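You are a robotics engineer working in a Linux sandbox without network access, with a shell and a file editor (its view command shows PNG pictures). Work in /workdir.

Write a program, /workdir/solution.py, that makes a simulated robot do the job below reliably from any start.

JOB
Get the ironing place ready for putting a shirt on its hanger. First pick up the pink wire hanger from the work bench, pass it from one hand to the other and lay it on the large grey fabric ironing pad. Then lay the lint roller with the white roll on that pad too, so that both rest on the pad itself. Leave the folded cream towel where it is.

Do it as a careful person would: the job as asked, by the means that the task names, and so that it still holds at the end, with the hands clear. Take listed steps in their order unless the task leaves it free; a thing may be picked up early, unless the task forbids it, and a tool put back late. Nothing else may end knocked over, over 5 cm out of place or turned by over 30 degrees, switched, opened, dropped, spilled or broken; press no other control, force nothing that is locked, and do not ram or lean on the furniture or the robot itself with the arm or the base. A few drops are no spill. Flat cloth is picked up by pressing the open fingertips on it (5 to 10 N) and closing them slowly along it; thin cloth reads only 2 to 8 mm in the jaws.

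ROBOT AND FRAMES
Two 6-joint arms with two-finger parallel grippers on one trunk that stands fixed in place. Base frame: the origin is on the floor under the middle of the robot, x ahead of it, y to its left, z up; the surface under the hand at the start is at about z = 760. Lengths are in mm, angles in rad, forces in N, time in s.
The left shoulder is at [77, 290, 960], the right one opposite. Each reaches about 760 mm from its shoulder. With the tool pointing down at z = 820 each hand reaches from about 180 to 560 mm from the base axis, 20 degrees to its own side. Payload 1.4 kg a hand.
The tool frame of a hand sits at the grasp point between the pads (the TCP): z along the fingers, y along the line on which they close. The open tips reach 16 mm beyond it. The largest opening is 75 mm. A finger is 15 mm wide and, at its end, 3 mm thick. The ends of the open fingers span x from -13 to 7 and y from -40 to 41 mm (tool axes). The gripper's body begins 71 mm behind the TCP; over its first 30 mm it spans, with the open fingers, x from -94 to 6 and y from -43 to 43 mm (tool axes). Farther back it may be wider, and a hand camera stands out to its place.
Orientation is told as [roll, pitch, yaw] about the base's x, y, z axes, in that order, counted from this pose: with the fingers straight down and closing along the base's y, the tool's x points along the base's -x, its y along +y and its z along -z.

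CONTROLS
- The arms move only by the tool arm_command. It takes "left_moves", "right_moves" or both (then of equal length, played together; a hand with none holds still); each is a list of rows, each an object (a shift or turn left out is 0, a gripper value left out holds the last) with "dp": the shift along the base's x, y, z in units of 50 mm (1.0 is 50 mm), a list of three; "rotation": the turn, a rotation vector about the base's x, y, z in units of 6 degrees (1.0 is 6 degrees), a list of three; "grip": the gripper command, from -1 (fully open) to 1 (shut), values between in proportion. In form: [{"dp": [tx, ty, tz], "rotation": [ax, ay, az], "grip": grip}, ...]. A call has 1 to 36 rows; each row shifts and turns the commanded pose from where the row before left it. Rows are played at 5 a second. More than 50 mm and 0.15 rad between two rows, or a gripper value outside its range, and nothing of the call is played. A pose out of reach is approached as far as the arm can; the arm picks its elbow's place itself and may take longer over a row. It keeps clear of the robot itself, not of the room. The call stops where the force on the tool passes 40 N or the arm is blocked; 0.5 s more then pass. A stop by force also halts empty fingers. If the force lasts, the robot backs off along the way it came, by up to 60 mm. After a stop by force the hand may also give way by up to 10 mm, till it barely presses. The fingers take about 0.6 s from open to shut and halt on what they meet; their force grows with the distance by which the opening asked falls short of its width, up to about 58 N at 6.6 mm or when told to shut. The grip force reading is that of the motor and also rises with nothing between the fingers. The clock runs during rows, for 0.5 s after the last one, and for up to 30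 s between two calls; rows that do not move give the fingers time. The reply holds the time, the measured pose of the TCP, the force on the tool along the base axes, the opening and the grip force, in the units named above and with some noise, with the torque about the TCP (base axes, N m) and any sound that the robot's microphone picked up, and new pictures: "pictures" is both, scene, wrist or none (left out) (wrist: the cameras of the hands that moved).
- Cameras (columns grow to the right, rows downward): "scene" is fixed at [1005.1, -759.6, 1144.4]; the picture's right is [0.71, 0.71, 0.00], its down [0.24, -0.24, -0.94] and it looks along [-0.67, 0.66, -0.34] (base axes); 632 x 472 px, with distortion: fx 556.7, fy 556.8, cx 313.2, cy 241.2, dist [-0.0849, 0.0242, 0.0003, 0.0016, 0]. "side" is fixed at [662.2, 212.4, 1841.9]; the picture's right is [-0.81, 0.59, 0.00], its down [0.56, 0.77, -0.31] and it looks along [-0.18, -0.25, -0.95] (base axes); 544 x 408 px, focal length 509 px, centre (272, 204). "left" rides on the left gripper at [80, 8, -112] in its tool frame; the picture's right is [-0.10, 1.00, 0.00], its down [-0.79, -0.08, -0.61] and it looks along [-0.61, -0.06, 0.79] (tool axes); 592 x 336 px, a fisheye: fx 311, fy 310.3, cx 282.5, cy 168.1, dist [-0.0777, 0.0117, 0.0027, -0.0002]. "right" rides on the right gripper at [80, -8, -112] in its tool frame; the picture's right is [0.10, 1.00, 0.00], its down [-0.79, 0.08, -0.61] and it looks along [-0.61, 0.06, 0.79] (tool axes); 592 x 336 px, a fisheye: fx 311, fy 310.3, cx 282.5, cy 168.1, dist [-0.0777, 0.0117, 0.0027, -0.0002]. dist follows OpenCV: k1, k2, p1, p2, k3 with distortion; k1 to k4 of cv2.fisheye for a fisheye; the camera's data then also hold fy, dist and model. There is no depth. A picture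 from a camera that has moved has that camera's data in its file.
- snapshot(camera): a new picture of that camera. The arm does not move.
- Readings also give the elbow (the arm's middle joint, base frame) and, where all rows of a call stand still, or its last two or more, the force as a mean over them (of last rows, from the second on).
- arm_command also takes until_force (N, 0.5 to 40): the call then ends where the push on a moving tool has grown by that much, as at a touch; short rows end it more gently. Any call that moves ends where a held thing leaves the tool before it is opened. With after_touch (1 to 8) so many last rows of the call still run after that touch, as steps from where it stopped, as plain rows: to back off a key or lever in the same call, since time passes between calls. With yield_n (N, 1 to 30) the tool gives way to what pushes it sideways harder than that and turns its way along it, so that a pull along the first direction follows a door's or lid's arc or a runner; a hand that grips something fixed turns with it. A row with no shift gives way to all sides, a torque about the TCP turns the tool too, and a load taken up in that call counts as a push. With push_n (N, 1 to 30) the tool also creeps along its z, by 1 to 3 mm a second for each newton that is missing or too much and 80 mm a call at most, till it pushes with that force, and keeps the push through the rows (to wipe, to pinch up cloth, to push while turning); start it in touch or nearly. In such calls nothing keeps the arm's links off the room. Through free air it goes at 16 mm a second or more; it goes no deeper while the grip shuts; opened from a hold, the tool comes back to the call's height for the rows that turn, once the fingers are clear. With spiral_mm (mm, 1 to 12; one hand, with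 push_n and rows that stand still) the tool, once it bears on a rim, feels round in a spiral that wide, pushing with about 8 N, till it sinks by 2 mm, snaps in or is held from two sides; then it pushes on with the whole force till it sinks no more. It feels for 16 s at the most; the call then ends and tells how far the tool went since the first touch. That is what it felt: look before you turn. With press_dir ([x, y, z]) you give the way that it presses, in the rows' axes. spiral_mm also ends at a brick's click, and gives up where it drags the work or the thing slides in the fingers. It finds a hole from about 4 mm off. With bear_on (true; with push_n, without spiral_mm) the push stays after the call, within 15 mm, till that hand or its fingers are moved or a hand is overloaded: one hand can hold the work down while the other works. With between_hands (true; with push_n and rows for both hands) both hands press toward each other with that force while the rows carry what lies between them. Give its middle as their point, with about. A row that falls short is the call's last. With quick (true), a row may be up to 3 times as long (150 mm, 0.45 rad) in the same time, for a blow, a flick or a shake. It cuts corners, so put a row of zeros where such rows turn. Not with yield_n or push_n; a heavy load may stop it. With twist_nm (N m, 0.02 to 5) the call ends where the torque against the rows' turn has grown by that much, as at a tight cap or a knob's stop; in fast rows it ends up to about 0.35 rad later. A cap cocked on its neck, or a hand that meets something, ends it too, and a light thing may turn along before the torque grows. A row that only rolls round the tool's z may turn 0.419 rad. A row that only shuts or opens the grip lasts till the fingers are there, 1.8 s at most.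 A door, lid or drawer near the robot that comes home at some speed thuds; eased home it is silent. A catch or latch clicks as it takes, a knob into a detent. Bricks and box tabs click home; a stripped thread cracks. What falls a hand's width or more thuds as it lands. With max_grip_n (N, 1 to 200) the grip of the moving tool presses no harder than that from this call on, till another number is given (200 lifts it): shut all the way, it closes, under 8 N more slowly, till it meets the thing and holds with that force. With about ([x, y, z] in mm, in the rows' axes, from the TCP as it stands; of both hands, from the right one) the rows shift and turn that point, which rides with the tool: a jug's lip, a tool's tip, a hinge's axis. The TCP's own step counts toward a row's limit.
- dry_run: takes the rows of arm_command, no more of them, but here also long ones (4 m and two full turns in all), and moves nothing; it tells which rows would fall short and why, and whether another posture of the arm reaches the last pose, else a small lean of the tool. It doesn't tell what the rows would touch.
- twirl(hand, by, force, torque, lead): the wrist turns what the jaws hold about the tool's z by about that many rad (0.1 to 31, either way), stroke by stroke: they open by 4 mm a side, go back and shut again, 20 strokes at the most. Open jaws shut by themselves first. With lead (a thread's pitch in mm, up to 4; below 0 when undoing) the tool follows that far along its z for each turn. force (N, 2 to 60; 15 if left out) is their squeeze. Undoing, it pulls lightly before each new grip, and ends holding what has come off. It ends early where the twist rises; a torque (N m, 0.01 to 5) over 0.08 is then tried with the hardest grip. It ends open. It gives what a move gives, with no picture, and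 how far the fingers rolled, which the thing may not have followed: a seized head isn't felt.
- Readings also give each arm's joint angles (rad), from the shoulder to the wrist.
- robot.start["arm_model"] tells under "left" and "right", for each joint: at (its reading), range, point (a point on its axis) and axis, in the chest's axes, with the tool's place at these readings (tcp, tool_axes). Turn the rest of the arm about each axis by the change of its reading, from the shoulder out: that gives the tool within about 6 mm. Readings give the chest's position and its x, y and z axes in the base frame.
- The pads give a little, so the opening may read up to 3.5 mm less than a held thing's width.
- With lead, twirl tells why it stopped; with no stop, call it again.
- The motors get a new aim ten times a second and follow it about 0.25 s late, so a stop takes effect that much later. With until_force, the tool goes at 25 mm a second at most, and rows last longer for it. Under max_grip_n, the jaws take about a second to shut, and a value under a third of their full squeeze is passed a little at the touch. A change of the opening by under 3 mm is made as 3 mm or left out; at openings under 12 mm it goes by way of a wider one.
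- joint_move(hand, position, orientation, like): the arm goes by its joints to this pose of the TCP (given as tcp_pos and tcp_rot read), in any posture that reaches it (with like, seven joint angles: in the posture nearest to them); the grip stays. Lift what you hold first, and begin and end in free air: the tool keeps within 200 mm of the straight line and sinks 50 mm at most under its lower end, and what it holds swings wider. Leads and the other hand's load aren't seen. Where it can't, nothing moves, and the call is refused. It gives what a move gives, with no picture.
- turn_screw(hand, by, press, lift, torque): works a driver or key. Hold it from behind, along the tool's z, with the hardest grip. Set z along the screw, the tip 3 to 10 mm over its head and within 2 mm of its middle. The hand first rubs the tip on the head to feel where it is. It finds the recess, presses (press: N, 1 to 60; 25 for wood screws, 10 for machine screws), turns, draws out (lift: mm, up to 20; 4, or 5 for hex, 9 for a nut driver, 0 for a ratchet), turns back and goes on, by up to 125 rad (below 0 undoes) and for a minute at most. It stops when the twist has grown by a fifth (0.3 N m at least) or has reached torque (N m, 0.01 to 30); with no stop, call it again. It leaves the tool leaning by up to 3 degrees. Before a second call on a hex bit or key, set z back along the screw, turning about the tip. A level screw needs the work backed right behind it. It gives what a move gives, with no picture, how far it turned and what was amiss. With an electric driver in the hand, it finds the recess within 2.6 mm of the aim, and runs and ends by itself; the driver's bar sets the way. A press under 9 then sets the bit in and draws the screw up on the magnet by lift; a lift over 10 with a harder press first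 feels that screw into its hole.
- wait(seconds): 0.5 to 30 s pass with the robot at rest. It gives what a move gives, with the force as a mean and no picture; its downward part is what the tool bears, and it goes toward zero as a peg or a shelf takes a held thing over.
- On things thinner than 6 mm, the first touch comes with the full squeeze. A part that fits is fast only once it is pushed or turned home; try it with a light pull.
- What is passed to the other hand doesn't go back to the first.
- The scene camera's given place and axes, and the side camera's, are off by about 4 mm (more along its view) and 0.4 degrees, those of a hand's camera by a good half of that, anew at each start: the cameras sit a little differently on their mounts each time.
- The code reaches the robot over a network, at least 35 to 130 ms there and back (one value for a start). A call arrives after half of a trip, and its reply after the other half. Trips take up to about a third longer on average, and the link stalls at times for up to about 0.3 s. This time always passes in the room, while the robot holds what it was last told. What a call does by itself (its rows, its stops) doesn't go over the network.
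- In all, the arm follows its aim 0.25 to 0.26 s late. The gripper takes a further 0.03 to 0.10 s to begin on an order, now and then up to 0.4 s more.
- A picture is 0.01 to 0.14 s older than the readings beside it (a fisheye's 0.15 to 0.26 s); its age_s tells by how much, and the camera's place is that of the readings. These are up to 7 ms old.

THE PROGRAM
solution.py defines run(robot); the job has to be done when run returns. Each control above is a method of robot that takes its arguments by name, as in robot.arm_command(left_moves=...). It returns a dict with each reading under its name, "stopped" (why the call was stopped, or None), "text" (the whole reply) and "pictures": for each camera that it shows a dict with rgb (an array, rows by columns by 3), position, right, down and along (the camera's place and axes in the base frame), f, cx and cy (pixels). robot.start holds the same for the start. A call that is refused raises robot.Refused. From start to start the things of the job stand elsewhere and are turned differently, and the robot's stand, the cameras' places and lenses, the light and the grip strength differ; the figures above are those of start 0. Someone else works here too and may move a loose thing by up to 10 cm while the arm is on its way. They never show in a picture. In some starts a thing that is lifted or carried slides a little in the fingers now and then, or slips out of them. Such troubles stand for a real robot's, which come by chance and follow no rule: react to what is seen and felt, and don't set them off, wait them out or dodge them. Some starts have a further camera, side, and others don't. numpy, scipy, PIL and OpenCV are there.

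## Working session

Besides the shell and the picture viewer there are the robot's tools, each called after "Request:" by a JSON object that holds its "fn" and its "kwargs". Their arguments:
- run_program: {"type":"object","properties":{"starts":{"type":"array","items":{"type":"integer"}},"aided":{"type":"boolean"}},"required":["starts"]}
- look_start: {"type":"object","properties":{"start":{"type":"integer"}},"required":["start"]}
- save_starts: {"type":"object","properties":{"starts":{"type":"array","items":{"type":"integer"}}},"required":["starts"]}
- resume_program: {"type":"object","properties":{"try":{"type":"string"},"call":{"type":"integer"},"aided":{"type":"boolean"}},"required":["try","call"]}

Start 0 reads:
t: 0.0
left_tcp_pos: [301.3, 139.8, 967.8]
left_tcp_rot: [-0.003, 0.005, -0.004]
left_ft_force: [0.1, 0.6, 0.4]
left_torque: [-0.02, 0.04, -0.01]
left_width: 75.0
left_finger_force: 0.1
left_joint angles: [0.51, 0.213, 0.0, 1.637, 1.293, 1.564, 0.506]
left_elbow: [126.0, 263.0, 1218.0]
right_tcp_pos: [274.0, -448.5, 1010.4]
right_tcp_rot: [-0.014, -0.002, 0.0]
right_ft_force: [0.1, 0.3, -1.1]
right_torque: [-0.05, 0.01, 0.0]
right_width: 75.0
right_finger_force: 0.1
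right_joint angles: [-0.517, 0.093, 0.0, 1.607, 1.433, 1.583, -0.515]
right_elbow: [98.9, -321.9, 1222.9]
chest position: [0.1, -0.0, 960.1]
chest axes: [[1.0, 0.0004, 0.0], [-0.0004, 1.0, 0.0], [0.0, 0.0, 1.0]]
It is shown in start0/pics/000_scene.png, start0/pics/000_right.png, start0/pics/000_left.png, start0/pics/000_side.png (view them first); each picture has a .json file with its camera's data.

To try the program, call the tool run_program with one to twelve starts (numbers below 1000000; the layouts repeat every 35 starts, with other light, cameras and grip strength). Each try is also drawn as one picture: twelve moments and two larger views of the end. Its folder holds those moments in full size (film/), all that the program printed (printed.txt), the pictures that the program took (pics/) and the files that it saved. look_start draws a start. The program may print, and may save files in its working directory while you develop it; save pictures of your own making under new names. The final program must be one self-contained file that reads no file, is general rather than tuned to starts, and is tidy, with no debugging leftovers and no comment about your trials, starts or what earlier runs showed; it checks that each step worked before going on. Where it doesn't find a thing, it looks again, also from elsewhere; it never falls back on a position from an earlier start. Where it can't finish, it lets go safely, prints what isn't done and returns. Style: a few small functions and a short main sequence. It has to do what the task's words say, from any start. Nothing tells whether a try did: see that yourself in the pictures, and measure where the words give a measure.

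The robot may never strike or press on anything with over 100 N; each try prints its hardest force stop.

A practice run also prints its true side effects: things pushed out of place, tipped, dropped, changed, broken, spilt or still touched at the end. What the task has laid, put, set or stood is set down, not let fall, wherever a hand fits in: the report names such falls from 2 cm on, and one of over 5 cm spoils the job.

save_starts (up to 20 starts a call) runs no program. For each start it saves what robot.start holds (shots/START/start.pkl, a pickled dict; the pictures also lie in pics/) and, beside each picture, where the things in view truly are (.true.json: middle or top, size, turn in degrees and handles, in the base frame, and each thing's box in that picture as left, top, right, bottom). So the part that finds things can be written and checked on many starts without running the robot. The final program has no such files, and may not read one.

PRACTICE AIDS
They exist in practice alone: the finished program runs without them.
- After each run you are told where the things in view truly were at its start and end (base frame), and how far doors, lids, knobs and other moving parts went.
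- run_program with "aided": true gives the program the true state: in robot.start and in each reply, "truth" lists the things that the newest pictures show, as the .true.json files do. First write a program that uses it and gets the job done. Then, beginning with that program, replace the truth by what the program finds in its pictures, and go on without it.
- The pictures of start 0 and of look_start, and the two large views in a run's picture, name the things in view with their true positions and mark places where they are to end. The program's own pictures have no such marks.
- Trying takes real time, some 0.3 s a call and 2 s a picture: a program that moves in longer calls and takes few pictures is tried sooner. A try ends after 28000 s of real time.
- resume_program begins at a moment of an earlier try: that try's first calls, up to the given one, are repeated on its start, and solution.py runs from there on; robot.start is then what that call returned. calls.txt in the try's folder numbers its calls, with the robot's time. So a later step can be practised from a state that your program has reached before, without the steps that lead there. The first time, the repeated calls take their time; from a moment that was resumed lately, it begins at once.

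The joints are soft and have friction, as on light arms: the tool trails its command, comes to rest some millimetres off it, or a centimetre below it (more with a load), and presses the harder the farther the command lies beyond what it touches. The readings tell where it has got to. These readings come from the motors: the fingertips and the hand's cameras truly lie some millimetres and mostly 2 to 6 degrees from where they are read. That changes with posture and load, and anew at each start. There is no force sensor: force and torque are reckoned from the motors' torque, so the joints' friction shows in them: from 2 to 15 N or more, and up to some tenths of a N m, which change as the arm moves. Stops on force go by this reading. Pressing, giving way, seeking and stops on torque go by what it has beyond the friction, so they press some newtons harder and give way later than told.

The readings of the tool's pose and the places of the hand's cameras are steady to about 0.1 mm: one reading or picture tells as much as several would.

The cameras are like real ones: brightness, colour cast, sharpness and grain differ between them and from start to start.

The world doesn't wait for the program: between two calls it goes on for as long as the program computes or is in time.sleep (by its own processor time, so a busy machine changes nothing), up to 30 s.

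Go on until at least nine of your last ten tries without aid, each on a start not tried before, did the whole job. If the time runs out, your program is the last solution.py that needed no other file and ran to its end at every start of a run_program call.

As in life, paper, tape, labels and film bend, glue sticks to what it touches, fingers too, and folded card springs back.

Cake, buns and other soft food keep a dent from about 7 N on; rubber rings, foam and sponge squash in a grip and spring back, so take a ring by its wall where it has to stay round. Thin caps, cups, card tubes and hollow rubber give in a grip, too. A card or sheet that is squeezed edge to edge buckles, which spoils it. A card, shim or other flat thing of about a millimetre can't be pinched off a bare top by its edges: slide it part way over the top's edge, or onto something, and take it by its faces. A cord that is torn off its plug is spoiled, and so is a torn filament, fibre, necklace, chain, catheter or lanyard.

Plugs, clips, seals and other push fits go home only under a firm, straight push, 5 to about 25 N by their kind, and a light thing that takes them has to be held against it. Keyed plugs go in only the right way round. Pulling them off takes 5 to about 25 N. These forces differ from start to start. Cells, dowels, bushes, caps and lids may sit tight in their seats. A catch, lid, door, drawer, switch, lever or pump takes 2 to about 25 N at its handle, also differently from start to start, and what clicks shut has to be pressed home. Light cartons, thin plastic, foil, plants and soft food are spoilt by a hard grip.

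```bash
cd /workdir; ls -laR . | head -50; cat start0/pics/*.json; nproc; free -g; python3 -c "import cv2, scipy, numpy; print(cv2.__version__, scipy.__version__, numpy.__version__)"; pip list 2>/dev/null
```

```text
.:
total 16
drwxr-xr-x  4 agent agent 4096 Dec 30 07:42 .
drwxr-xr-x 22 root  root  4096 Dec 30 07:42 ..
drwxr-xr-x  2 agent agent 4096 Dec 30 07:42 pics
drwxr-xr-x  3 agent agent 4096 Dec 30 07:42 start0

./pics:
total 8
drwxr-xr-x 2 agent agent 4096 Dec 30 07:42 .
drwxr-xr-x 4 agent agent 4096 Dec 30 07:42 ..

./start0:
total 12
drwxr-xr-x 3 agent agent 4096 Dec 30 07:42 .
drwxr-xr-x 4 agent agent 4096 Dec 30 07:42 ..
drwxr-xr-x 2 agent agent 4096 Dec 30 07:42 pics

./start0/pics:
total 1328
drwxr-xr-x 2 agent agent   4096 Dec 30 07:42 .
drwxr-xr-x 3 agent agent   4096 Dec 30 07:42 ..
-rw-r--r-- 1 agent agent    273 Jan  1  1970 000_left.json
-rw-r--r-- 1 agent agent 264570 Jan  1  1970 000_left.png
-rw-r--r-- 1 agent agent    274 Jan  1  1970 000_right.json
-rw-r--r-- 1 agent agent 272251 Jan  1  1970 000_right.png
-rw-r--r-- 1 agent agent    275 Jan  1  1970 000_scene.json
-rw-r--r-- 1 agent agent 435071 Jan  1  1970 000_scene.png
-rw-r--r-- 1 agent agent    196 Jan  1  1970 000_side.json
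-rw-r--r-- 1 agent agent 352350 Jan  1  1970 000_side.png
{"position": [223.9, 148.4, 1079.4], "right": [0.0995, 0.995, -0.003], "down": [0.7908, -0.0772, 0.6072], "along": [0.6039, -0.0628, -0.7946], "f": 311.0, "cx": 282.5, "cy": 168.1, "fy": 310.3, "dist": [-0.0777, 0.0117, 0.0027, -0.0002], "model": "fisheye", "age_s": 0.193}{"position": [194.0, -454.7, 1122.8], "right": [-0.098, 0.9951, -0.0125], "down": [0.7863, 0.0852, 0.6121], "along": [0.6102, 0.0502, -0.7907], "f": 311.0, "cx": 282.5, "cy": 168.1, "fy": 310.3, "dist": [-0.0777, 0.0117, 0.0027, -0.0002], "model": "fisheye", "age_s": 0.185}{"position": [1005.1, -759.6, 1144.4], "right": [0.7051, 0.7092, 0.0], "down": [0.2376, -0.2362, -0.9422], "along": [-0.6682, 0.6643, -0.3351], "f": 556.7, "cx": 313.2, "cy": 241.2, "fy": 556.8, "dist": [-0.0849, 0.0242, 0.0003, 0.0016, 0], "model": "radial", "age_s": 0.019}{"position": [662.2, 212.4, 1841.9], "right": [-0.8091, 0.5877, 0.0], "down": [0.5579, 0.7681, -0.3144], "along": [-0.1847, -0.2544, -0.9493], "f": 508.7, "cx": 272.0, "cy": 204.0, "age_s": 0.051}2
               total        used        free      shared  buff/cache   available
Mem:               3           0           3           0           0           3
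Swap:              0           0           0
4.12.0 1.16.1 2.3.5
```

View /workdir/start0/pics/000_scene.png

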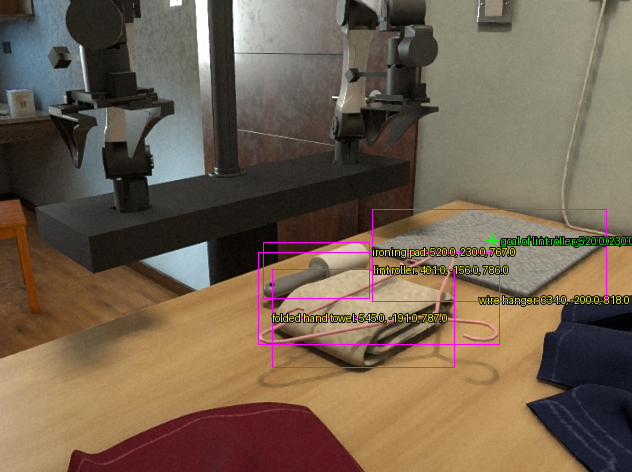

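View /workdir/start0/pics/000_side.png

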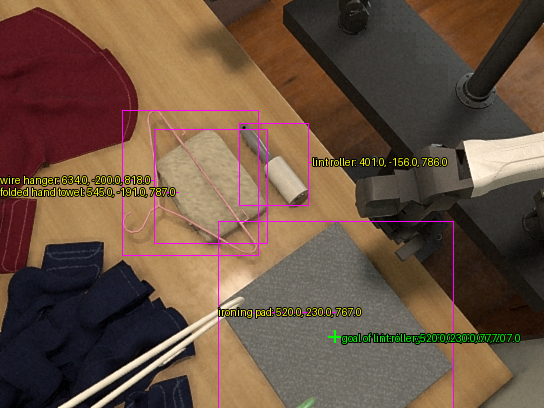

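View /workdir/start0/pics/000_left.png

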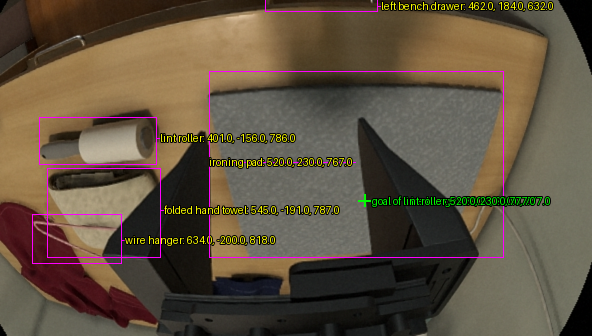

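View /workdir/start0/pics/000_right.png

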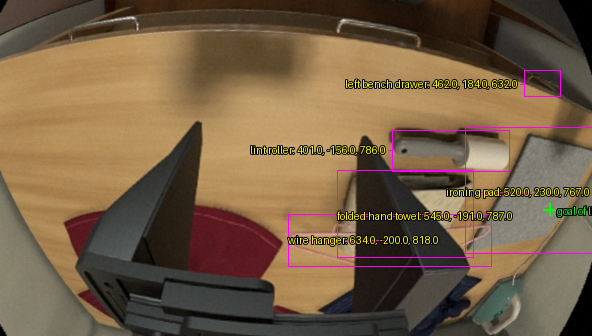

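Request:
{"fn": "save_starts", "kwargs": {"starts": [0,1,2,3,4,5,6,7,8,9,10,11,12,13,14,15,16,17,18,19]}}

```text
shots/0: start.pkl, pics/000_scene.true.json, pics/000_right.true.json, pics/000_left.true.json, pics/000_side.true.json
shots/1: start.pkl, pics/000_scene.true.json, pics/000_right.true.json, pics/000_left.true.json, pics/000_side.true.json
shots/2: start.pkl, pics/000_scene.true.json, pics/000_right.true.json, pics/000_left.true.json, pics/000_side.true.json
shots/3: start.pkl, pics/000_scene.true.json, pics/000_right.true.json, pics/000_left.true.json, pics/000_side.true.json
shots/4: start.pkl, pics/000_scene.true.json, pics/000_right.true.json, pics/000_left.true.json, pics/000_side.true.json
shots/5: start.pkl, pics/000_scene.true.json, pics/000_right.true.json, pics/000_left.true.json, pics/000_side.true.json
shots/6: start.pkl, pics/000_scene.true.json, pics/000_right.true.json, pics/000_left.true.json, pics/000_side.true.json
shots/7: start.pkl, pics/000_scene.true.json, pics/000_right.true.json, pics/000_left.true.json, pics/000_side.true.json
shots/8: start.pkl, pics/000_scene.true.json, pics/000_right.true.json, pics/000_left.true.json, pics/000_side.true.json
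shots/9: start.pkl, pics/000_scene.true.json, pics/000_right.true.json, pics/000_left.true.json, pics/000_side.true.json
shots/10: start.pkl, pics/000_scene.true.json, pics/000_right.true.json, pics/000_left.true.json, pics/000_side.true.json
shots/11: start.pkl, pics/000_scene.true.json, pics/000_right.true.json, pics/000_left.true.json, pics/000_side.true.json
shots/12: start.pkl, pics/000_scene.true.json, pics/000_right.true.json, pics/000_left.true.json, pics/000_side.true.json
shots/13: start.pkl, pics/000_scene.true.json, pics/000_right.true.json, pics/000_left.true.json, pics/000_side.true.json
shots/14: start.pkl, pics/000_scene.true.json, pics/000_right.true.json, pics/000_left.true.json, pics/000_side.true.json
shots/15: start.pkl, pics/000_scene.true.json, pics/000_right.true.json, pics/000_left.true.json, pics/000_side.true.json
shots/16: start.pkl, pics/000_scene.true.json, pics/000_right.true.json, pics/000_left.true.json, pics/000_side.true.json
shots/17: start.pkl, pics/000_scene.true.json, pics/000_right.true.json, pics/000_left.true.json, pics/000_side.true.json
shots/18: start.pkl, pics/000_scene.true.json, pics/000_right.true.json, pics/000_left.true.json, pics/000_side.true.json
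shots/19: start.pkl, pics/000_scene.true.json, pics/000_right.true.json, pics/000_left.true.json, pics/000_side.true.json
```

```bash
cd /workdir; ls shots/0 shots/0/pics; cat shots/0/pics/000_scene.true.json; echo; cat shots/0/pics/000_left.true.json; echo; python3 -c "
import pickle
s=pickle.load(open('shots/0/start.pkl','rb'))
for k,v in s.items():
    if k=='pictures':
        for c,p in v.items(): print(c,{a:(b if a!='rgb' else b.shape) for a,b in p.items()})
    else: print(k,repr(v))
"
```

```text
shots/0:
pics
start.pkl

shots/0/pics:
000_left.json
000_left.png
000_left.true.json
000_right.json
000_right.png
000_right.true.json
000_scene.json
000_scene.png
000_scene.true.json
000_side.json
000_side.png
000_side.true.json
{"time_s": 0.0, "things": [{"name": "wire hanger", "centre": [634.0, -200.0, 818.0], "size": [407.0, 5.0, 227.0], "yaw": 90.0, "tilt": 90, "foot_top_z": [815.0, 820.0], "box": [258, 252, 499, 344]}, {"name": "ironing pad", "centre": [520.0, 230.0, 767.0], "size": [380.0, 320.0, 14.0], "yaw": 90.0, "tilt": 0, "foot_top_z": [760.0, 774.0], "box": [372, 209, 606, 301]}, {"name": "lint roller", "centre": [401.0, -156.0, 786.0], "size": [217.0, 51.0, 51.0], "yaw": 90.0, "tilt": 0, "foot_top_z": [760.0, 811.0], "handles": [[401.0, -212.0, 786.0]], "box": [263, 242, 369, 298]}, {"name": "left bench drawer", "centre": [462.0, 184.0, 632.0], "handles": [[263.0, 183.0, 655.0]], "moves": "slides", "axis": [-1.0, 0.0, 0.0], "now": 0.0, "shut_open": [0.0, 330.0]}, {"name": "folded hand towel", "centre": [545.0, -191.0, 787.0], "size": [238.0, 176.0, 55.0], "yaw": 90.0, "tilt": 0, "foot_top_z": [750.0, 823.0], "box": [272, 269, 454, 367]}]}
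{"time_s": 0.0, "things": [{"name": "wire hanger", "centre": [634.0, -200.0, 818.0], "size": [407.0, 5.0, 227.0], "yaw": 90.0, "tilt": 90, "foot_top_z": [815.0, 820.0], "box": [32, 214, 121, 263]}, {"name": "ironing pad", "centre": [520.0, 230.0, 767.0], "size": [380.0, 320.0, 14.0], "yaw": 90.0, "tilt": 0, "foot_top_z": [760.0, 774.0], "box": [209, 71, 503, 257]}, {"name": "lint roller", "centre": [401.0, -156.0, 786.0], "size": [217.0, 51.0, 51.0], "yaw": 90.0, "tilt": 0, "foot_top_z": [760.0, 811.0], "handles": [[401.0, -212.0, 786.0]], "box": [39, 117, 156, 164]}, {"name": "left bench drawer", "centre": [462.0, 184.0, 632.0], "handles": [[263.0, 183.0, 655.0]], "moves": "slides", "axis": [-1.0, 0.0, 0.0], "now": 0.0, "shut_open": [0.0, 330.0], "box": [265, -17, 377, 11]}, {"name": "folded hand towel", "centre": [545.0, -191.0, 787.0], "size": [238.0, 176.0, 55.0], "yaw": 90.0, "tilt": 0, "foot_top_z": [750.0, 823.0], "box": [47, 168, 160, 257]}]}
stopped None
text 't: 0.0\nleft_tcp_pos: [301.3, 139.8, 967.8]\nleft_tcp_rot: [-0.003, 0.005, -0.004]\nleft_ft_force: [0.1, 0.6, 0.4]\nleft_torque: [-0.02, 0.04, -0.01]\nleft_width: 75.0\nleft_finger_force: 0.1\nleft_joint angles: [0.51, 0.213, 0.0, 1.637, 1.293, 1.564, 0.506]\nleft_elbow: [126.0, 263.0, 1218.0]\nright_tcp_pos: [274.0, -448.5, 1010.4]\nright_tcp_rot: [-0.014, -0.002, 0.0]\nright_ft_force: [0.1, 0.3, -1.1]\nright_torque: [-0.05, 0.01, 0.0]\nright_width: 75.0\nright_finger_force: 0.1\nright_joint angles: [-0.517, 0.093, 0.0, 1.607, 1.433, 1.583, -0.515]\nright_elbow: [98.9, -321.9, 1222.9]\nchest position: [0.1, -0.0, 960.1]\nchest axes: [[1.0, 0.0004, 0.0], [-0.0004, 1.0, 0.0], [0.0, 0.0, 1.0]]'
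t 0.0
left_tcp_pos [301.3, 139.8, 967.8]
left_tcp_rot [-0.003, 0.005, -0.004]
left_ft_force [0.1, 0.6, 0.4]
left_torque [-0.02, 0.04, -0.01]
left_width 75.0
left_finger_force 0.1
left_joint angles [0.51, 0.213, 0.0, 1.637, 1.293, 1.564, 0.506]
left_elbow [126.0, 263.0, 1218.0]
right_tcp_pos [274.0, -448.5, 1010.4]
right_tcp_rot [-0.014, -0.002, 0.0]
right_ft_force [0.1, 0.3, -1.1]
right_torque [-0.05, 0.01, 0.0]
right_width 75.0
right_finger_force 0.1
right_joint angles [-0.517, 0.093, 0.0, 1.607, 1.433, 1.583, -0.515]
right_elbow [98.9, -321.9, 1222.9]
chest position [0.1, -0.0, 960.1]
chest axes [[1.0, 0.0004, 0.0], [-0.0004, 1.0, 0.0], [0.0, 0.0, 1.0]]
scene {'position': array([1005.1, -759.6, 1144.4]), 'right': array([0.7051, 0.7092, 0.    ]), 'down': array([ 0.2376, -0.2362, -0.9422]), 'along': array([-0.6682,  0.6643, -0.3351]), 'f': 556.7, 'cx': 313.2, 'cy': 241.2, 'fy': 556.8, 'dist': array([-0.0849,  0.0242,  0.0003,  0.0016,  0.    ]), 'model': 'radial', 'age_s': 0.019, 'rgb': (472, 632, 3)}
right {'position': array([ 194. , -454.7, 1122.8]), 'right': array([-0.098 ,  0.9951, -0.0125]), 'down': array([0.7863, 0.0852, 0.6121]), 'along': array([ 0.6102,  0.0502, -0.7907]), 'f': 311.0, 'cx': 282.5, 'cy': 168.1, 'fy': 310.3, 'dist': array([-0.0777,  0.0117,  0.0027, -0.0002]), 'model': 'fisheye', 'age_s': 0.185, 'rgb': (336, 592, 3)}
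left {'position': array([ 223.9,  148.4, 1079.4]), 'right': array([ 0.0995,  0.995 , -0.003 ]), 'down': array([ 0.7908, -0.0772,  0.6072]), 'along': array([ 0.6039, -0.0628, -0.7946]), 'f': 311.0, 'cx': 282.5, 'cy': 168.1, 'fy': 310.3, 'dist': array([-0.0777,  0.0117,  0.0027, -0.0002]), 'model': 'fisheye', 'age_s': 0.193, 'rgb': (336, 592, 3)}
side {'position': array([ 662.2,  212.4, 1841.9]), 'right': array([-0.8091,  0.5877,  0.    ]), 'down': array([ 0.5579,  0.7681, -0.3144]), 'along': array([-0.1847, -0.2544, -0.9493]), 'f': 508.7, 'cx': 272.0, 'cy': 204.0, 'age_s': 0.051, 'rgb': (408, 544, 3)}
arm_model {'left': {'at': [0.50946, 0.2138, 0.0, 1.63729, 1.29346, 1.56416, 0.50562], 'range': [[-2.58309, 3.01942], [-1.53589, 2.05949], [0.0, 0.0], [0.03491, 3.05433], [-1.53589, 1.53589], [0.03491, 3.10669], [-2.05949, 2.05949]], 'point': [[60.0, 300.0, -40.9], [77.4, 290.2, 0.0], [77.4, 290.2, 0.0], [126.3, 262.9, 258.0], [346.4, 140.0, 247.9], [380.7, 120.9, 173.8], [346.0, 140.0, 138.6]], 'axis': [[0.0, 0.0, -1.0], [0.4877, 0.873, 0.0], [0.0, 0.0, 0.0], [0.4877, 0.873, 0.0], [0.4877, 0.873, 0.0], [0.873, -0.4877, -0.003], [0.0058, 0.0043, 1.0]], 'slides': [False, False, False, False, False, False, False], 'tcp': [301.2, 139.6, 7.8], 'tool_axes': [[-1.0, 0.0038, 0.0058], [0.0038, 1.0, -0.0043], [-0.0058, -0.0043, -1.0]]}, 'right': {'at': [-0.51662, 0.09338, 0.0, 1.60675, 1.43292, 1.58214, -0.51557], 'range': [[-2.58309, 3.01942], [-1.53589, 2.05949], [0.0, 0.0], [0.03491, 3.05433], [-1.53589, 1.53589], [0.03491, 3.10669], [-2.05949, 2.05949]], 'point': [[60.0, -300.0, -40.9], [77.4, -309.9, 0.0], [77.4, -309.9, 0.0], [98.8, -322.0, 262.9], [316.8, -445.9, 290.7], [351.6, -465.7, 217.1], [317.4, -446.7, 181.5]], 'axis': [[0.0, 0.0, 1.0], [0.494, 0.8695, 0.0], [0.0, 0.0,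 0.0], [0.494, 0.8695, 0.0], [0.494, 0.8695, 0.0], [-0.8694, 0.494, -0.0086], [0.0018, -0.0141, -0.9999]], 'slides': [False, False, False, False, False, False, False], 'tcp': [273.6, -448.5, 50.4], 'tool_axes': [[-1.0, 0.0011, -0.0018], [0.0011, 0.9999, -0.0141], [0.0018, -0.0141, -0.9999]]}}
```

Request:
{"fn": "save_starts", "kwargs": {"starts": [20,21,22,23,24,25,26,27,28,29,30,31,32,33,34]}}

```text
shots/20: start.pkl, pics/000_scene.true.json, pics/000_right.true.json, pics/000_left.true.json, pics/000_side.true.json
shots/21: start.pkl, pics/000_scene.true.json, pics/000_right.true.json, pics/000_left.true.json, pics/000_side.true.json
shots/22: start.pkl, pics/000_scene.true.json, pics/000_right.true.json, pics/000_left.true.json, pics/000_side.true.json
shots/23: start.pkl, pics/000_scene.true.json, pics/000_right.true.json, pics/000_left.true.json, pics/000_side.true.json
shots/24: start.pkl, pics/000_scene.true.json, pics/000_right.true.json, pics/000_left.true.json, pics/000_side.true.json
shots/25: start.pkl, pics/000_scene.true.json, pics/000_right.true.json, pics/000_left.true.json, pics/000_side.true.json
shots/26: start.pkl, pics/000_scene.true.json, pics/000_right.true.json, pics/000_left.true.json, pics/000_side.true.json
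shots/27: start.pkl, pics/000_scene.true.json, pics/000_right.true.json, pics/000_left.true.json, pics/000_side.true.json
shots/28: start.pkl, pics/000_scene.true.json, pics/000_right.true.json, pics/000_left.true.json, pics/000_side.true.json
shots/29: start.pkl, pics/000_scene.true.json, pics/000_right.true.json, pics/000_left.true.json, pics/000_side.true.json
shots/30: start.pkl, pics/000_scene.true.json, pics/000_right.true.json, pics/000_left.true.json, pics/000_side.true.json
shots/31: start.pkl, pics/000_scene.true.json, pics/000_right.true.json, pics/000_left.true.json, pics/000_side.true.json
shots/32: start.pkl, pics/000_scene.true.json, pics/000_right.true.json, pics/000_left.true.json, pics/000_side.true.json
shots/33: start.pkl, pics/000_scene.true.json, pics/000_right.true.json, pics/000_left.true.json, pics/000_side.true.json
shots/34: start.pkl, pics/000_scene.true.json, pics/000_right.true.json, pics/000_left.true.json, pics/000_side.true.json
```

```bash
cd /workdir; cat > summ.py <<'E'
import pickle,json,glob,sys,os
import numpy as np
for i in sorted(int(x) for x in os.listdir('shots')):
    s=pickle.load(open(f'shots/{i}/start.pkl','rb'))
    T={}
    for f in glob.glob(f'shots/{i}/pics/*.true.json'):
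        for t in json.load(open(f))['things']: T[t['name']]=t
    print(i,list(s['pictures']),'L',s['left_tcp_pos'],'R',s['right_tcp_pos'],'scene',s['pictures']['scene']['position'], 'side',s['pictures'].get('side',{}).get('position'))
    for n,t in T.items():
        if 'drawer' in n: continue
        print('    ',n,t['centre'],t.get('size'),t.get('yaw'),t.get('tilt'),t.get('foot_top_z'),t.get('handles'))
E
python3 summ.py
```

```text
0 ['scene', 'right', 'left', 'side'] L [301.3, 139.8, 967.8] R [274.0, -448.5, 1010.4] scene [1005.1 -759.6 1144.4] side [ 662.2  212.4 1841.9]
     wire hanger [634.0, -200.0, 818.0] [407.0, 5.0, 227.0] 90.0 90 [815.0, 820.0] None
     ironing pad [520.0, 230.0, 767.0] [380.0, 320.0, 14.0] 90.0 0 [760.0, 774.0] None
     lint roller [401.0, -156.0, 786.0] [217.0, 51.0, 51.0] 90.0 0 [760.0, 811.0] [[401.0, -212.0, 786.0]]
     folded hand towel [545.0, -191.0, 787.0] [238.0, 176.0, 55.0] 90.0 0 [750.0, 823.0] None
1 ['scene', 'right', 'left', 'side'] L [278.3, 185.9, 1014.7] R [292.6, -420.7, 966.2] scene [ 810.6 -771.5 1247.8] side [ 269.2 -227.6 1856.9]
     wire hanger [584.0, -150.0, 818.0] [407.0, 5.0, 227.0] 90.0 90 [815.0, 820.0] None
     ironing pad [470.0, 280.0, 767.0] [380.0, 320.0, 14.0] 90.0 0 [760.0, 774.0] None
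     lint roller [299.0, -80.0, 786.0] [217.0, 51.0, 51.0] 90.0 0 [760.0, 811.0] [[299.0, -136.0, 786.0]]
     folded hand towel [495.0, -141.0, 787.0] [238.0, 176.0, 55.0] 90.0 0 [750.0, 823.0] None
     bench light switch rocker [280.0, 545.0, 1243.0] None None None None [[280.0, 546.0, 1223.0]]
2 ['scene', 'right', 'left', 'side'] L [343.0, 193.5, 967.7] R [284.1, -428.1, 990.0] scene [ 981.1 -619.2 1211. ] side [ 552.8 -375.9 2157.3]
     wire hanger [534.0, -150.0, 818.0] [407.0, 5.0, 227.0] 90.0 90 [815.0, 820.0] None
     ironing pad [420.0, 280.0, 767.0] [380.0, 320.0, 14.0] 90.0 0 [760.0, 774.0] None
     lint roller [269.0, -117.0, 786.0] [217.0, 51.0, 51.0] -97.0 0 [760.0, 811.0] [[275.0, -61.0, 786.0]]
     iron cord [537.0, 521.0, 916.0] None None None None None
     folded hand towel [445.0, -141.0, 787.0] [238.0, 176.0, 55.0] 90.0 0 [750.0, 823.0] None
3 ['scene', 'right', 'left', 'side'] L [285.9, 272.8, 1019.4] R [301.4, -400.9, 992.9] scene [ 684.6 -754.1 1193.4] side [ 419.1 -157.3 1844.8]
     wire hanger [484.0, -100.0, 818.0] [407.0, 5.0, 227.0] 90.0 90 [815.0, 820.0] None
     ironing pad [370.0, 330.0, 767.0] [380.0, 320.0, 14.0] 90.0 0 [760.0, 774.0] None
     lint roller [207.0, -111.0, 786.0] [217.0, 51.0, 51.0] -81.0 0 [760.0, 811.0] [[198.0, -55.0, 786.0]]
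     iron cord [487.0, 571.0, 916.0] None None None None None
     folded hand towel [395.0, -91.0, 787.0] [238.0, 176.0, 55.0] 90.0 0 [750.0, 823.0] None
     bench light switch rocker [180.0, 595.0, 1243.0] None None None None [[180.0, 596.0, 1223.0]]
4 ['scene', 'right', 'left', 'side'] L [336.5, 200.0, 966.6] R [290.2, -421.4, 965.5] scene [ 703.7 -830.4 1132. ] side [ 567.9  -22.2 2215.8]
     wire hanger [534.0, -150.0, 818.0] [407.0, 5.0, 227.0] 90.0 90 [815.0, 820.0] None
     ironing pad [420.0, 280.0, 767.0] [380.0, 320.0, 14.0] 90.0 0 [760.0, 774.0] None
     lint roller [277.0, -58.0, 786.0] [217.0, 51.0, 51.0] -81.0 0 [760.0, 811.0] [[268.0, -2.0, 786.0]]
     folded hand towel [445.0, -141.0, 787.0] [238.0, 176.0, 55.0] 90.0 0 [750.0, 823.0] None
     iron cord [537.0, 521.0, 916.0] None None None None None
5 ['scene', 'right', 'left', 'side'] L [337.8, 206.7, 967.9] R [275.4, -445.8, 1019.0] scene [ 779.8 -790.5 1212.6] side [ 597.  -436.7 2139.5]
     wire hanger [484.0, -200.0, 818.0] [407.0, 5.0, 227.0] 90.0 90 [815.0, 820.0] None
     ironing pad [370.0, 230.0, 767.0] [380.0, 320.0, 14.0] 90.0 0 [760.0, 774.0] None
     lint roller [221.0, -182.0, 786.0] [217.0, 51.0, 51.0] 80.0 0 [760.0, 811.0] [[211.0, -238.0, 786.0]]
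     iron cord [487.0, 471.0, 916.0] None None None None None
     folded hand towel [395.0, -191.0, 787.0] [238.0, 176.0, 55.0] 90.0 0 [750.0, 823.0] None
6 ['scene', 'right', 'left', 'side'] L [293.8, 157.0, 1008.6] R [272.4, -453.7, 966.4] scene [ 998.9 -754.8 1176. ] side [ 884.5  221.3 2143.4]
     wire hanger [634.0, -200.0, 818.0] [407.0, 5.0, 227.0] 90.0 90 [815.0, 820.0] None
     ironing pad [520.0, 230.0, 767.0] [380.0, 320.0, 14.0] 90.0 0 [760.0, 774.0] None
     lint roller [392.0, -125.0, 786.0] [217.0, 51.0, 51.0] -94.0 0 [760.0, 811.0] [[396.0, -69.0, 786.0]]
     bench light switch rocker [330.0, 495.0, 1243.0] None None None None [[330.0, 496.0, 1223.0]]
     folded hand towel [545.0, -191.0, 787.0] [238.0, 176.0, 55.0] 90.0 0 [750.0, 823.0] None
7 ['scene', 'right', 'left', 'side'] L [302.2, 144.7, 967.9] R [252.6, -475.0, 966.5] scene [ 938.1 -727.4 1286.9] side [ 596.8 -112.1 1868.8]
     wire hanger [534.0, -250.0, 818.0] [407.0, 5.0, 227.0] 90.0 90 [815.0, 820.0] None
     ironing pad [420.0, 180.0, 767.0] [380.0, 320.0, 14.0] 90.0 0 [760.0, 774.0] None
     lint roller [272.0, -168.0, 786.0] [217.0, 51.0, 51.0] -87.0 0 [760.0, 811.0] [[270.0, -112.0, 786.0]]
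     folded hand towel [445.0, -241.0, 787.0] [238.0, 176.0, 55.0] 90.0 0 [750.0, 823.0] None
     iron cord [537.0, 421.0, 916.0] None None None None None
     bench light switch rocker [230.0, 445.0, 1243.0] None None None None [[230.0, 445.0, 1223.0]]
8 ['scene', 'right', 'left', 'side'] L [288.3, 162.0, 991.8] R [281.9, -433.2, 966.0] scene [ 607.5 -887.  1231.8] side [ 551.7 -155.2 1867.8]
     wire hanger [534.0, -200.0, 818.0] [407.0, 5.0, 227.0] 90.0 90 [815.0, 820.0] None
     ironing pad [420.0, 230.0, 767.0] [380.0, 320.0, 14.0] 90.0 0 [760.0, 774.0] None
     lint roller [266.0, -83.0, 786.0] [217.0, 51.0, 51.0] 85.0 0 [760.0, 811.0] [[261.0, -139.0, 786.0]]
     folded hand towel [445.0, -191.0, 787.0] [238.0, 176.0, 55.0] 90.0 0 [750.0, 823.0] None
     iron cord [537.0, 471.0, 916.0] None None None None None
9 ['scene', 'right', 'left', 'side'] L [302.9, 139.2, 969.1] R [253.6, -479.8, 965.9] scene [ 825.3 -868.1 1127.4] side [ 375.9 -229.7 1885.9]
     wire hanger [534.0, -250.0, 818.0] [407.0, 5.0, 227.0] 90.0 90 [815.0, 820.0] None
     ironing pad [420.0, 180.0, 767.0] [380.0, 320.0, 14.0] 90.0 0 [760.0, 774.0] None
     lint roller [266.0, -254.0, 786.0] [217.0, 51.0, 51.0] 78.0 0 [760.0, 811.0] [[254.0, -309.0, 786.0]]
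     folded hand towel [445.0, -241.0, 787.0] [238.0, 176.0, 55.0] 90.0 0 [750.0, 823.0] None
     iron cord [537.0, 421.0, 916.0] None None None None None
     bench light switch rocker [230.0, 445.0, 1243.0] None None None None [[230.0, 445.0, 1223.0]]
10 ['scene', 'right', 'left', 'side'] L [275.3, 189.1, 1025.8] R [289.0, -421.1, 966.4] scene [ 697.5 -835.7 1141.3] side [ 532.5   69.1 1875.4]
     wire hanger [534.0, -150.0, 818.0] [407.0, 5.0, 227.0] 90.0 90 [815.0, 820.0] None
     ironing pad [420.0, 280.0, 767.0] [380.0, 320.0, 14.0] 90.0 0 [760.0, 774.0] None
     lint roller [249.0, -61.0, 786.0] [217.0, 51.0, 51.0] -96.0 0 [760.0, 811.0] [[255.0, -5.0, 786.0]]
     folded hand towel [445.0, -141.0, 787.0] [238.0, 176.0, 55.0] 90.0 0 [750.0, 823.0] None
     iron cord [537.0, 521.0, 916.0] None None None None None
11 ['scene', 'right', 'left', 'side'] L [331.1, 213.9, 967.3] R [284.6, -430.0, 966.3] scene [ 835.8 -700.6 1298.2] side [ 461.4   69.1 2226. ]
     wire hanger [534.0, -150.0, 818.0] [407.0, 5.0, 227.0] 90.0 90 [815.0, 820.0] None
     ironing pad [420.0, 280.0, 767.0] [380.0, 320.0, 14.0] 90.0 0 [760.0, 774.0] None
     lint roller [280.0, -122.0, 786.0] [217.0, 51.0, 51.0] -85.0 0 [760.0, 811.0] [[275.0, -66.0, 786.0]]
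     iron cord [537.0, 521.0, 916.0] None None None None None
     folded hand towel [445.0, -141.0, 787.0] [238.0, 176.0, 55.0] 90.0 0 [750.0, 823.0] None
12 ['scene', 'right', 'left', 'side'] L [277.3, 185.7, 1008.7] R [285.0, -431.6, 967.0] scene [1036.7 -618.5 1201.6] side [ 382.5  392.2 1811.8]
     wire hanger [584.0, -150.0, 818.0] [407.0, 5.0, 227.0] 90.0 90 [815.0, 820.0] None
     ironing pad [470.0, 280.0, 767.0] [380.0, 320.0, 14.0] 90.0 0 [760.0, 774.0] None
     lint roller [335.0, -89.0, 786.0] [217.0, 51.0, 51.0] -95.0 0 [760.0, 811.0] [[340.0, -33.0, 786.0]]
     folded hand towel [495.0, -141.0, 787.0] [238.0, 176.0, 55.0] 90.0 0 [750.0, 823.0] None
     bench light switch rocker [280.0, 545.0, 1243.0] None None None None [[280.0, 546.0, 1223.0]]
13 ['scene', 'right', 'left', 'side'] L [273.1, 286.9, 995.0] R [309.5, -374.5, 966.0] scene [ 931.5 -589.4 1161.9] side [4.3730e+02 5.0000e-01 1.8675e+03]
     wire hanger [484.0, -100.0, 818.0] [407.0, 5.0, 227.0] 90.0 90 [815.0, 820.0] None
     ironing pad [370.0, 330.0, 767.0] [380.0, 320.0, 14.0] 90.0 0 [760.0, 774.0] None
     lint roller [241.0, -15.0, 786.0] [217.0, 51.0, 51.0] 91.0 0 [760.0, 811.0] [[242.0, -71.0, 786.0]]
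     folded hand towel [395.0, -91.0, 787.0] [238.0, 176.0, 55.0] 90.0 0 [750.0, 823.0] None
     iron cord [487.0, 571.0, 916.0] None None None None None
     bench light switch rocker [180.0, 595.0, 1243.0] None None None None [[180.0, 596.0, 1223.0]]
14 ['scene', 'right', 'left', 'side'] L [294.5, 157.7, 1002.5] R [276.7, -445.6, 966.0] scene [ 746.3 -890.2 1106.9] side [ 638.8  193.4 1843.3]
     wire hanger [584.0, -200.0, 818.0] [407.0, 5.0, 227.0] 90.0 90 [815.0, 820.0] None
     ironing pad [470.0, 230.0, 767.0] [380.0, 320.0, 14.0] 90.0 0 [760.0, 774.0] None
     lint roller [307.0, -140.0, 786.0] [217.0, 51.0, 51.0] 84.0 0 [760.0, 811.0] [[301.0, -196.0, 786.0]]
     folded hand towel [495.0, -191.0, 787.0] [238.0, 176.0, 55.0] 90.0 0 [750.0, 823.0] None
     bench light switch rocker [280.0, 495.0, 1243.0] None None None None [[280.0, 495.0, 1223.0]]
     iron cord [587.0, 471.0, 916.0] None None None None None
15 ['scene', 'right', 'left', 'side'] L [348.7, 189.9, 968.2] R [266.8, -460.0, 965.8] scene [ 904.4 -768.8 1307.2] side [ 433.2 -241.7 1871. ]
     wire hanger [634.0, -200.0, 818.0] [407.0, 5.0, 227.0] 90.0 90 [815.0, 820.0] None
     ironing pad [520.0, 230.0, 767.0] [380.0, 320.0, 14.0] 90.0 0 [760.0, 774.0] None
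     lint roller [368.0, -180.0, 786.0] [217.0, 51.0, 51.0] -106.0 0 [760.0, 811.0] [[384.0, -126.0, 786.0]]
     iron cord [637.0, 471.0, 916.0] None None None None None
     folded hand towel [545.0, -191.0, 787.0] [238.0, 176.0, 55.0] 90.0 0 [750.0, 823.0] None
16 ['scene', 'right', 'left', 'side'] L [315.2, 236.4, 967.2] R [300.6, -401.2, 965.0] scene [ 709.6 -772.9 1251.6] side [ 548.9    8.9 1867.8]
     wire hanger [584.0, -100.0, 818.0] [407.0, 5.0, 227.0] 90.0 90 [815.0, 820.0] None
     ironing pad [470.0, 330.0, 767.0] [380.0, 320.0, 14.0] 90.0 0 [760.0, 774.0] None
     lint roller [339.0, 6.0, 786.0] [217.0, 51.0, 51.0] -79.0 0 [760.0, 811.0] [[328.0, 62.0, 786.0]]
     folded hand towel [495.0, -91.0, 787.0] [238.0, 176.0, 55.0] 90.0 0 [750.0, 823.0] None
     iron cord [587.0, 571.0, 916.0] None None None None None
17 ['scene', 'right', 'left', 'side'] L [318.9, 101.6, 968.4] R [252.5, -474.9, 966.1] scene [ 826.8 -797.8 1240. ] side [ 304.8  290.1 2213.4]
     wire hanger [484.0, -250.0, 818.0] [407.0, 5.0, 227.0] 90.0 90 [815.0, 820.0] None
     ironing pad [370.0, 180.0, 767.0] [380.0, 320.0, 14.0] 90.0 0 [760.0, 774.0] None
     lint roller [222.0, -159.0, 786.0] [217.0, 51.0, 51.0] -74.0 0 [760.0, 811.0] [[207.0, -105.0, 786.0]]
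     folded hand towel [395.0, -241.0, 787.0] [238.0, 176.0, 55.0] 90.0 0 [750.0, 823.0] None
     iron cord [487.0, 421.0, 916.0] None None None None None
18 ['scene', 'right', 'left', 'side'] L [252.5, 107.3, 1015.2] R [258.5, -467.7, 965.3] scene [ 867.8 -815.2 1078.3] side [ 622.8  245.5 2181.5]
     wire hanger [484.0, -250.0, 818.0] [407.0, 5.0, 227.0] 90.0 90 [815.0, 820.0] None
     ironing pad [370.0, 180.0, 767.0] [380.0, 320.0, 14.0] 90.0 0 [760.0, 774.0] None
     lint roller [207.0, -185.0, 786.0] [217.0, 51.0, 51.0] 91.0 0 [760.0, 811.0] [[207.0, -241.0, 786.0]]
     folded hand towel [395.0, -241.0, 787.0] [238.0, 176.0, 55.0] 90.0 0 [750.0, 823.0] None
     iron cord [487.0, 421.0, 916.0] None None None None None
     bench light switch rocker [180.0, 445.0, 1243.0] None None None None [[180.0, 445.0, 1223.0]]
19 ['scene', 'right', 'left', 'side'] L [310.4, 120.5, 968.2] R [258.4, -473.1, 967.3] scene [ 977.4 -722.2 1224.6] side [ 347.6 -306.4 1867. ]
     wire hanger [534.0, -250.0, 818.0] [407.0, 5.0, 227.0] 90.0 90 [815.0, 820.0] None
     ironing pad [420.0, 180.0, 767.0] [380.0, 320.0, 14.0] 90.0 0 [760.0, 774.0] None
     lint roller [300.0, -215.0, 786.0] [217.0, 51.0, 51.0] 91.0 0 [760.0, 811.0] [[301.0, -271.0, 786.0]]
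     folded hand towel [445.0, -241.0, 787.0] [238.0, 176.0, 55.0] 90.0 0 [750.0, 823.0] None
     iron cord [537.0, 421.0, 916.0] None None None None None
     bench light switch rocker [230.0, 445.0, 1243.0] None None None None [[230.0, 445.0, 1223.0]]
20 ['scene', 'right', 'left', 'side'] L [318.8, 95.7, 968.6] R [252.6, -477.4, 966.4] scene [ 818.5 -865.6 1244.4] side [ 723.2  292.8 2175.1]
     wire hanger [584.0, -250.0, 818.0] [407.0, 5.0, 227.0] 90.0 90 [815.0, 820.0] None
     ironing pad [470.0, 180.0, 767.0] [380.0, 320.0, 14.0] 90.0 0 [760.0, 774.0] None
     lint roller [306.0, -179.0, 786.0] [217.0, 51.0, 51.0] -96.0 0 [760.0, 811.0] [[312.0, -123.0, 786.0]]
     folded hand towel [495.0, -241.0, 787.0] [238.0, 176.0, 55.0] 90.0 0 [750.0, 823.0] None
     iron cord [587.0, 421.0, 916.0] None None None None None
     bench light switch rocker [280.0, 445.0, 1243.0] None None None None [[280.0, 445.0, 1223.0]]
21 ['scene', 'right', 'left', 'side'] L [350.6, 302.6, 967.3] R [300.3, -403.2, 964.6] scene [1036.3 -522.2 1287.6] side [ 279.4 -244.9 1826.5]
     wire hanger [584.0, -100.0, 818.0] [407.0, 5.0, 227.0] 90.0 90 [815.0, 820.0] None
     ironing pad [470.0, 330.0, 767.0] [380.0, 320.0, 14.0] 90.0 0 [760.0, 774.0] None
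     lint roller [304.0, -96.0, 786.0] [217.0, 51.0, 51.0] 90.0 0 [760.0, 811.0] [[304.0, -152.0, 786.0]]
     iron cord [587.0, 571.0, 916.0] None None None None None
     folded hand towel [495.0, -91.0, 787.0] [238.0, 176.0, 55.0] 90.0 0 [750.0, 823.0] None
22 ['scene', 'right', 'left', 'side'] L [299.4, 150.0, 1009.2] R [289.5, -165.6, 1021.8] scene [ 681.  -878.1 1249.2] side [ 377.3  213.6 1871.9]
     wire hanger [484.0, -250.0, 818.0] [407.0, 5.0, 227.0] 90.0 90 [815.0, 820.0] None
     ironing pad [370.0, 180.0, 767.0] [380.0, 320.0, 14.0] 90.0 0 [760.0, 774.0] None
     lint roller [235.0, -209.0, 786.0] [217.0, 51.0, 51.0] 80.0 0 [760.0, 811.0] [[225.0, -264.0, 786.0]]
     folded hand towel [395.0, -241.0, 787.0] [238.0, 176.0, 55.0] 90.0 0 [750.0, 823.0] None
     iron cord [487.0, 421.0, 916.0] None None None None None
23 ['scene', 'right', 'left', 'side'] L [311.6, 112.4, 967.7] R [264.0, -464.4, 966.2] scene [ 929.6 -762.3 1228. ] side [ 346.1 -334.6 1871.1]
     wire hanger [534.0, -250.0, 818.0] [407.0, 5.0, 227.0] 90.0 90 [815.0, 820.0] None
     ironing pad [420.0, 180.0, 767.0] [380.0, 320.0, 14.0] 90.0 0 [760.0, 774.0] None
     lint roller [268.0, -147.0, 786.0] [217.0, 51.0, 51.0] 94.0 0 [760.0, 811.0] [[272.0, -203.0, 786.0]]
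     folded hand towel [445.0, -241.0, 787.0] [238.0, 176.0, 55.0] 90.0 0 [750.0, 823.0] None
     iron cord [537.0, 421.0, 916.0] None None None None None
     bench light switch rocker [230.0, 445.0, 1243.0] None None None None [[230.0, 445.0, 1223.0]]
24 ['scene', 'right', 'left', 'side'] L [343.9, 194.2, 968.5] R [281.1, -434.7, 965.2] scene [ 854.7 -766.4 1120.3] side [ 189.2   22.9 1898.7]
     wire hanger [484.0, -200.0, 818.0] [407.0, 5.0, 227.0] 90.0 90 [815.0, 820.0] None
     ironing pad [370.0, 230.0, 767.0] [380.0, 320.0, 14.0] 90.0 0 [760.0, 774.0] None
     lint roller [213.0, -117.0, 786.0] [217.0, 51.0, 51.0] 79.0 0 [760.0, 811.0] [[202.0, -172.0, 786.0]]
     iron cord [487.0, 471.0, 916.0] None None None None None
     folded hand towel [395.0, -191.0, 787.0] [238.0, 176.0, 55.0] 90.0 0 [750.0, 823.0] None
25 ['scene', 'right', 'left', 'side'] L [333.8, 261.6, 967.8] R [290.9, -415.4, 966.0] scene [ 913.3 -650.4 1177.4] side [ 208.1 -395.8 2167.8]
     wire hanger [484.0, -150.0, 818.0] [407.0, 5.0, 227.0] 90.0 90 [815.0, 820.0] None
     ironing pad [370.0, 280.0, 767.0] [380.0, 320.0, 14.0] 90.0 0 [760.0, 774.0] None
     lint roller [221.0, -69.0, 786.0] [217.0, 51.0, 51.0] -86.0 0 [760.0, 811.0] [[217.0, -13.0, 786.0]]
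     iron cord [487.0, 521.0, 916.0] None None None None None
     folded hand towel [395.0, -141.0, 787.0] [238.0, 176.0, 55.0] 90.0 0 [750.0, 823.0] None
26 ['scene', 'right', 'left', 'side'] L [269.4, 285.4, 967.1] R [306.2, -385.0, 965.0] scene [ 856.3 -694.1 1152.2] side [ 485.4   43.8 1872.5]
     wire hanger [534.0, -100.0, 818.0] [407.0, 5.0, 227.0] 90.0 90 [815.0, 820.0] None
     ironing pad [420.0, 330.0, 767.0] [380.0, 320.0, 14.0] 90.0 0 [760.0, 774.0] None
     lint roller [266.0, -20.0, 786.0] [217.0, 51.0, 51.0] 98.0 0 [760.0, 811.0] [[274.0, -76.0, 786.0]]
     folded hand towel [445.0, -91.0, 787.0] [238.0, 176.0, 55.0] 90.0 0 [750.0, 823.0] None
     iron cord [537.0, 571.0, 916.0] None None None None None
     bench light switch rocker [230.0, 595.0, 1243.0] None None None None [[230.0, 596.0, 1223.0]]
27 ['scene', 'right', 'left', 'side'] L [311.7, 122.8, 968.1] R [266.7, -459.2, 967.5] scene [ 839.2 -789.  1201.8] side [ 550.4 -283.4 1829.5]
     wire hanger [534.0, -200.0, 818.0] [407.0, 5.0, 227.0] 90.0 90 [815.0, 820.0] None
     ironing pad [420.0, 230.0, 767.0] [380.0, 320.0, 14.0] 90.0 0 [760.0, 774.0] None
     lint roller [265.0, -189.0, 786.0] [217.0, 51.0, 51.0] -76.0 0 [760.0, 811.0] [[251.0, -134.0, 786.0]]
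     folded hand towel [445.0, -191.0, 787.0] [238.0, 176.0, 55.0] 90.0 0 [750.0, 823.0] None
     iron cord [537.0, 471.0, 916.0] None None None None None
28 ['scene', 'right', 'left', 'side'] L [304.8, 134.4, 998.6] R [274.8, -446.5, 966.0] scene [  11.8 -911.9 1108. ] side [ 426.5  -67.5 1901.3]
     wire hanger [534.0, -200.0, 818.0] [407.0, 5.0, 227.0] 90.0 90 [815.0, 820.0] None
     ironing pad [420.0, 230.0, 767.0] [380.0, 320.0, 14.0] 90.0 0 [760.0, 774.0] None
     lint roller [250.0, -166.0, 786.0] [217.0, 51.0, 51.0] 84.0 0 [760.0, 811.0] [[244.0, -222.0, 786.0]]
     folded hand towel [445.0, -191.0, 787.0] [238.0, 176.0, 55.0] 90.0 0 [750.0, 823.0] None
     iron cord [537.0, 471.0, 916.0] None None None None None
29 ['scene', 'right', 'left', 'side'] L [320.6, 99.2, 968.4] R [258.2, -471.0, 1009.3] scene [ 571.  -941.8 1255.2] side [ 488.1   89.4 1895.7]
     wire hanger [534.0, -250.0, 818.0] [407.0, 5.0, 227.0] 90.0 90 [815.0, 820.0] None
     ironing pad [420.0, 180.0, 767.0] [380.0, 320.0, 14.0] 90.0 0 [760.0, 774.0] None
     lint roller [248.0, -199.0, 786.0] [217.0, 51.0, 51.0] 90.0 0 [760.0, 811.0] [[248.0, -255.0, 786.0]]
     folded hand towel [445.0, -241.0, 787.0] [238.0, 176.0, 55.0] 90.0 0 [750.0, 823.0] None
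     iron cord [537.0, 421.0, 916.0] None None None None None
30 ['scene', 'right', 'left', 'side'] L [281.9, 177.2, 996.5] R [293.1, -418.1, 964.5] scene [ 990.3 -655.5 1219.9] side [ 673.2   64.  1841. ]
     wire hanger [584.0, -150.0, 818.0] [407.0, 5.0, 227.0] 90.0 90 [815.0, 820.0] None
     ironing pad [470.0, 280.0, 767.0] [380.0, 320.0, 14.0] 90.0 0 [760.0, 774.0] None
     lint roller [355.0, -55.0, 786.0] [217.0, 51.0, 51.0] 92.0 0 [760.0, 811.0] [[357.0, -111.0, 786.0]]
     folded hand towel [495.0, -141.0, 787.0] [238.0, 176.0, 55.0] 90.0 0 [750.0, 823.0] None
     bench light switch rocker [280.0, 545.0, 1243.0] None None None None [[280.0, 545.0, 1223.0]]
31 ['scene', 'right', 'left', 'side'] L [321.2, 92.1, 968.3] R [255.7, -468.7, 966.9] scene [ 977.4 -662.3 1334.9] side [ 503.1   40.1 1897.3]
     wire hanger [534.0, -250.0, 818.0] [407.0, 5.0, 227.0] 90.0 90 [815.0, 820.0] None
     ironing pad [420.0, 180.0, 767.0] [380.0, 320.0, 14.0] 90.0 0 [760.0, 774.0] None
     lint roller [271.0, -202.0, 786.0] [217.0, 51.0, 51.0] 108.0 0 [760.0, 811.0] [[288.0, -256.0, 786.0]]
     folded hand towel [445.0, -241.0, 787.0] [238.0, 176.0, 55.0] 90.0 0 [750.0, 823.0] None
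     iron cord [537.0, 421.0, 916.0] None None None None None
32 ['scene', 'right', 'left', 'side'] L [312.6, 241.6, 1005.8] R [293.6, -410.8, 965.0] scene [ 790.6 -740.5 1191.3] side [ 271.6  -72.1 1882.2]
     wire hanger [484.0, -150.0, 818.0] [407.0, 5.0, 227.0] 90.0 90 [815.0, 820.0] None
     ironing pad [370.0, 280.0, 767.0] [380.0, 320.0, 14.0] 90.0 0 [760.0, 774.0] None
     lint roller [239.0, -32.0, 786.0] [217.0, 51.0, 51.0] -89.0 0 [760.0, 811.0] [[238.0, 24.0, 786.0]]
     folded hand towel [395.0, -141.0, 787.0] [238.0, 176.0, 55.0] 90.0 0 [750.0, 823.0] None
     iron cord [487.0, 521.0, 916.0] None None None None None
33 ['scene', 'right', 'left', 'side'] L [347.3, 189.5, 968.4] R [278.8, -436.8, 965.7] scene [ 890.1 -815.5 1096. ] side [ 672.4 -166.1 2210.8]
     wire hanger [584.0, -200.0, 818.0] [407.0, 5.0, 227.0] 90.0 90 [815.0, 820.0] None
     ironing pad [470.0, 230.0, 767.0] [380.0, 320.0, 14.0] 90.0 0 [760.0, 774.0] None
     lint roller [328.0, -84.0, 786.0] [217.0, 51.0, 51.0] 83.0 0 [760.0, 811.0] [[321.0, -140.0, 786.0]]
     folded hand towel [495.0, -191.0, 787.0] [238.0, 176.0, 55.0] 90.0 0 [750.0, 823.0] None
     iron cord [587.0, 471.0, 916.0] None None None None None
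34 ['scene', 'right', 'left', 'side'] L [260.2, 80.5, 1011.8] R [254.2, -468.3, 995.6] scene [ 693.7 -919.1 1085.6] side [ 482.3 -158.2 1883.5]
     wire hanger [484.0, -250.0, 818.0] [407.0, 5.0, 227.0] 90.0 90 [815.0, 820.0] None
     ironing pad [370.0, 180.0, 767.0] [380.0, 320.0, 14.0] 90.0 0 [760.0, 774.0] None
     lint roller [224.0, -204.0, 786.0] [217.0, 51.0, 51.0] 93.0 0 [760.0, 811.0] [[226.0, -260.0, 786.0]]
     folded hand towel [395.0, -241.0, 787.0] [238.0, 176.0, 55.0] 90.0 0 [750.0, 823.0] None
     iron cord [487.0, 421.0, 916.0] None None None None None
```

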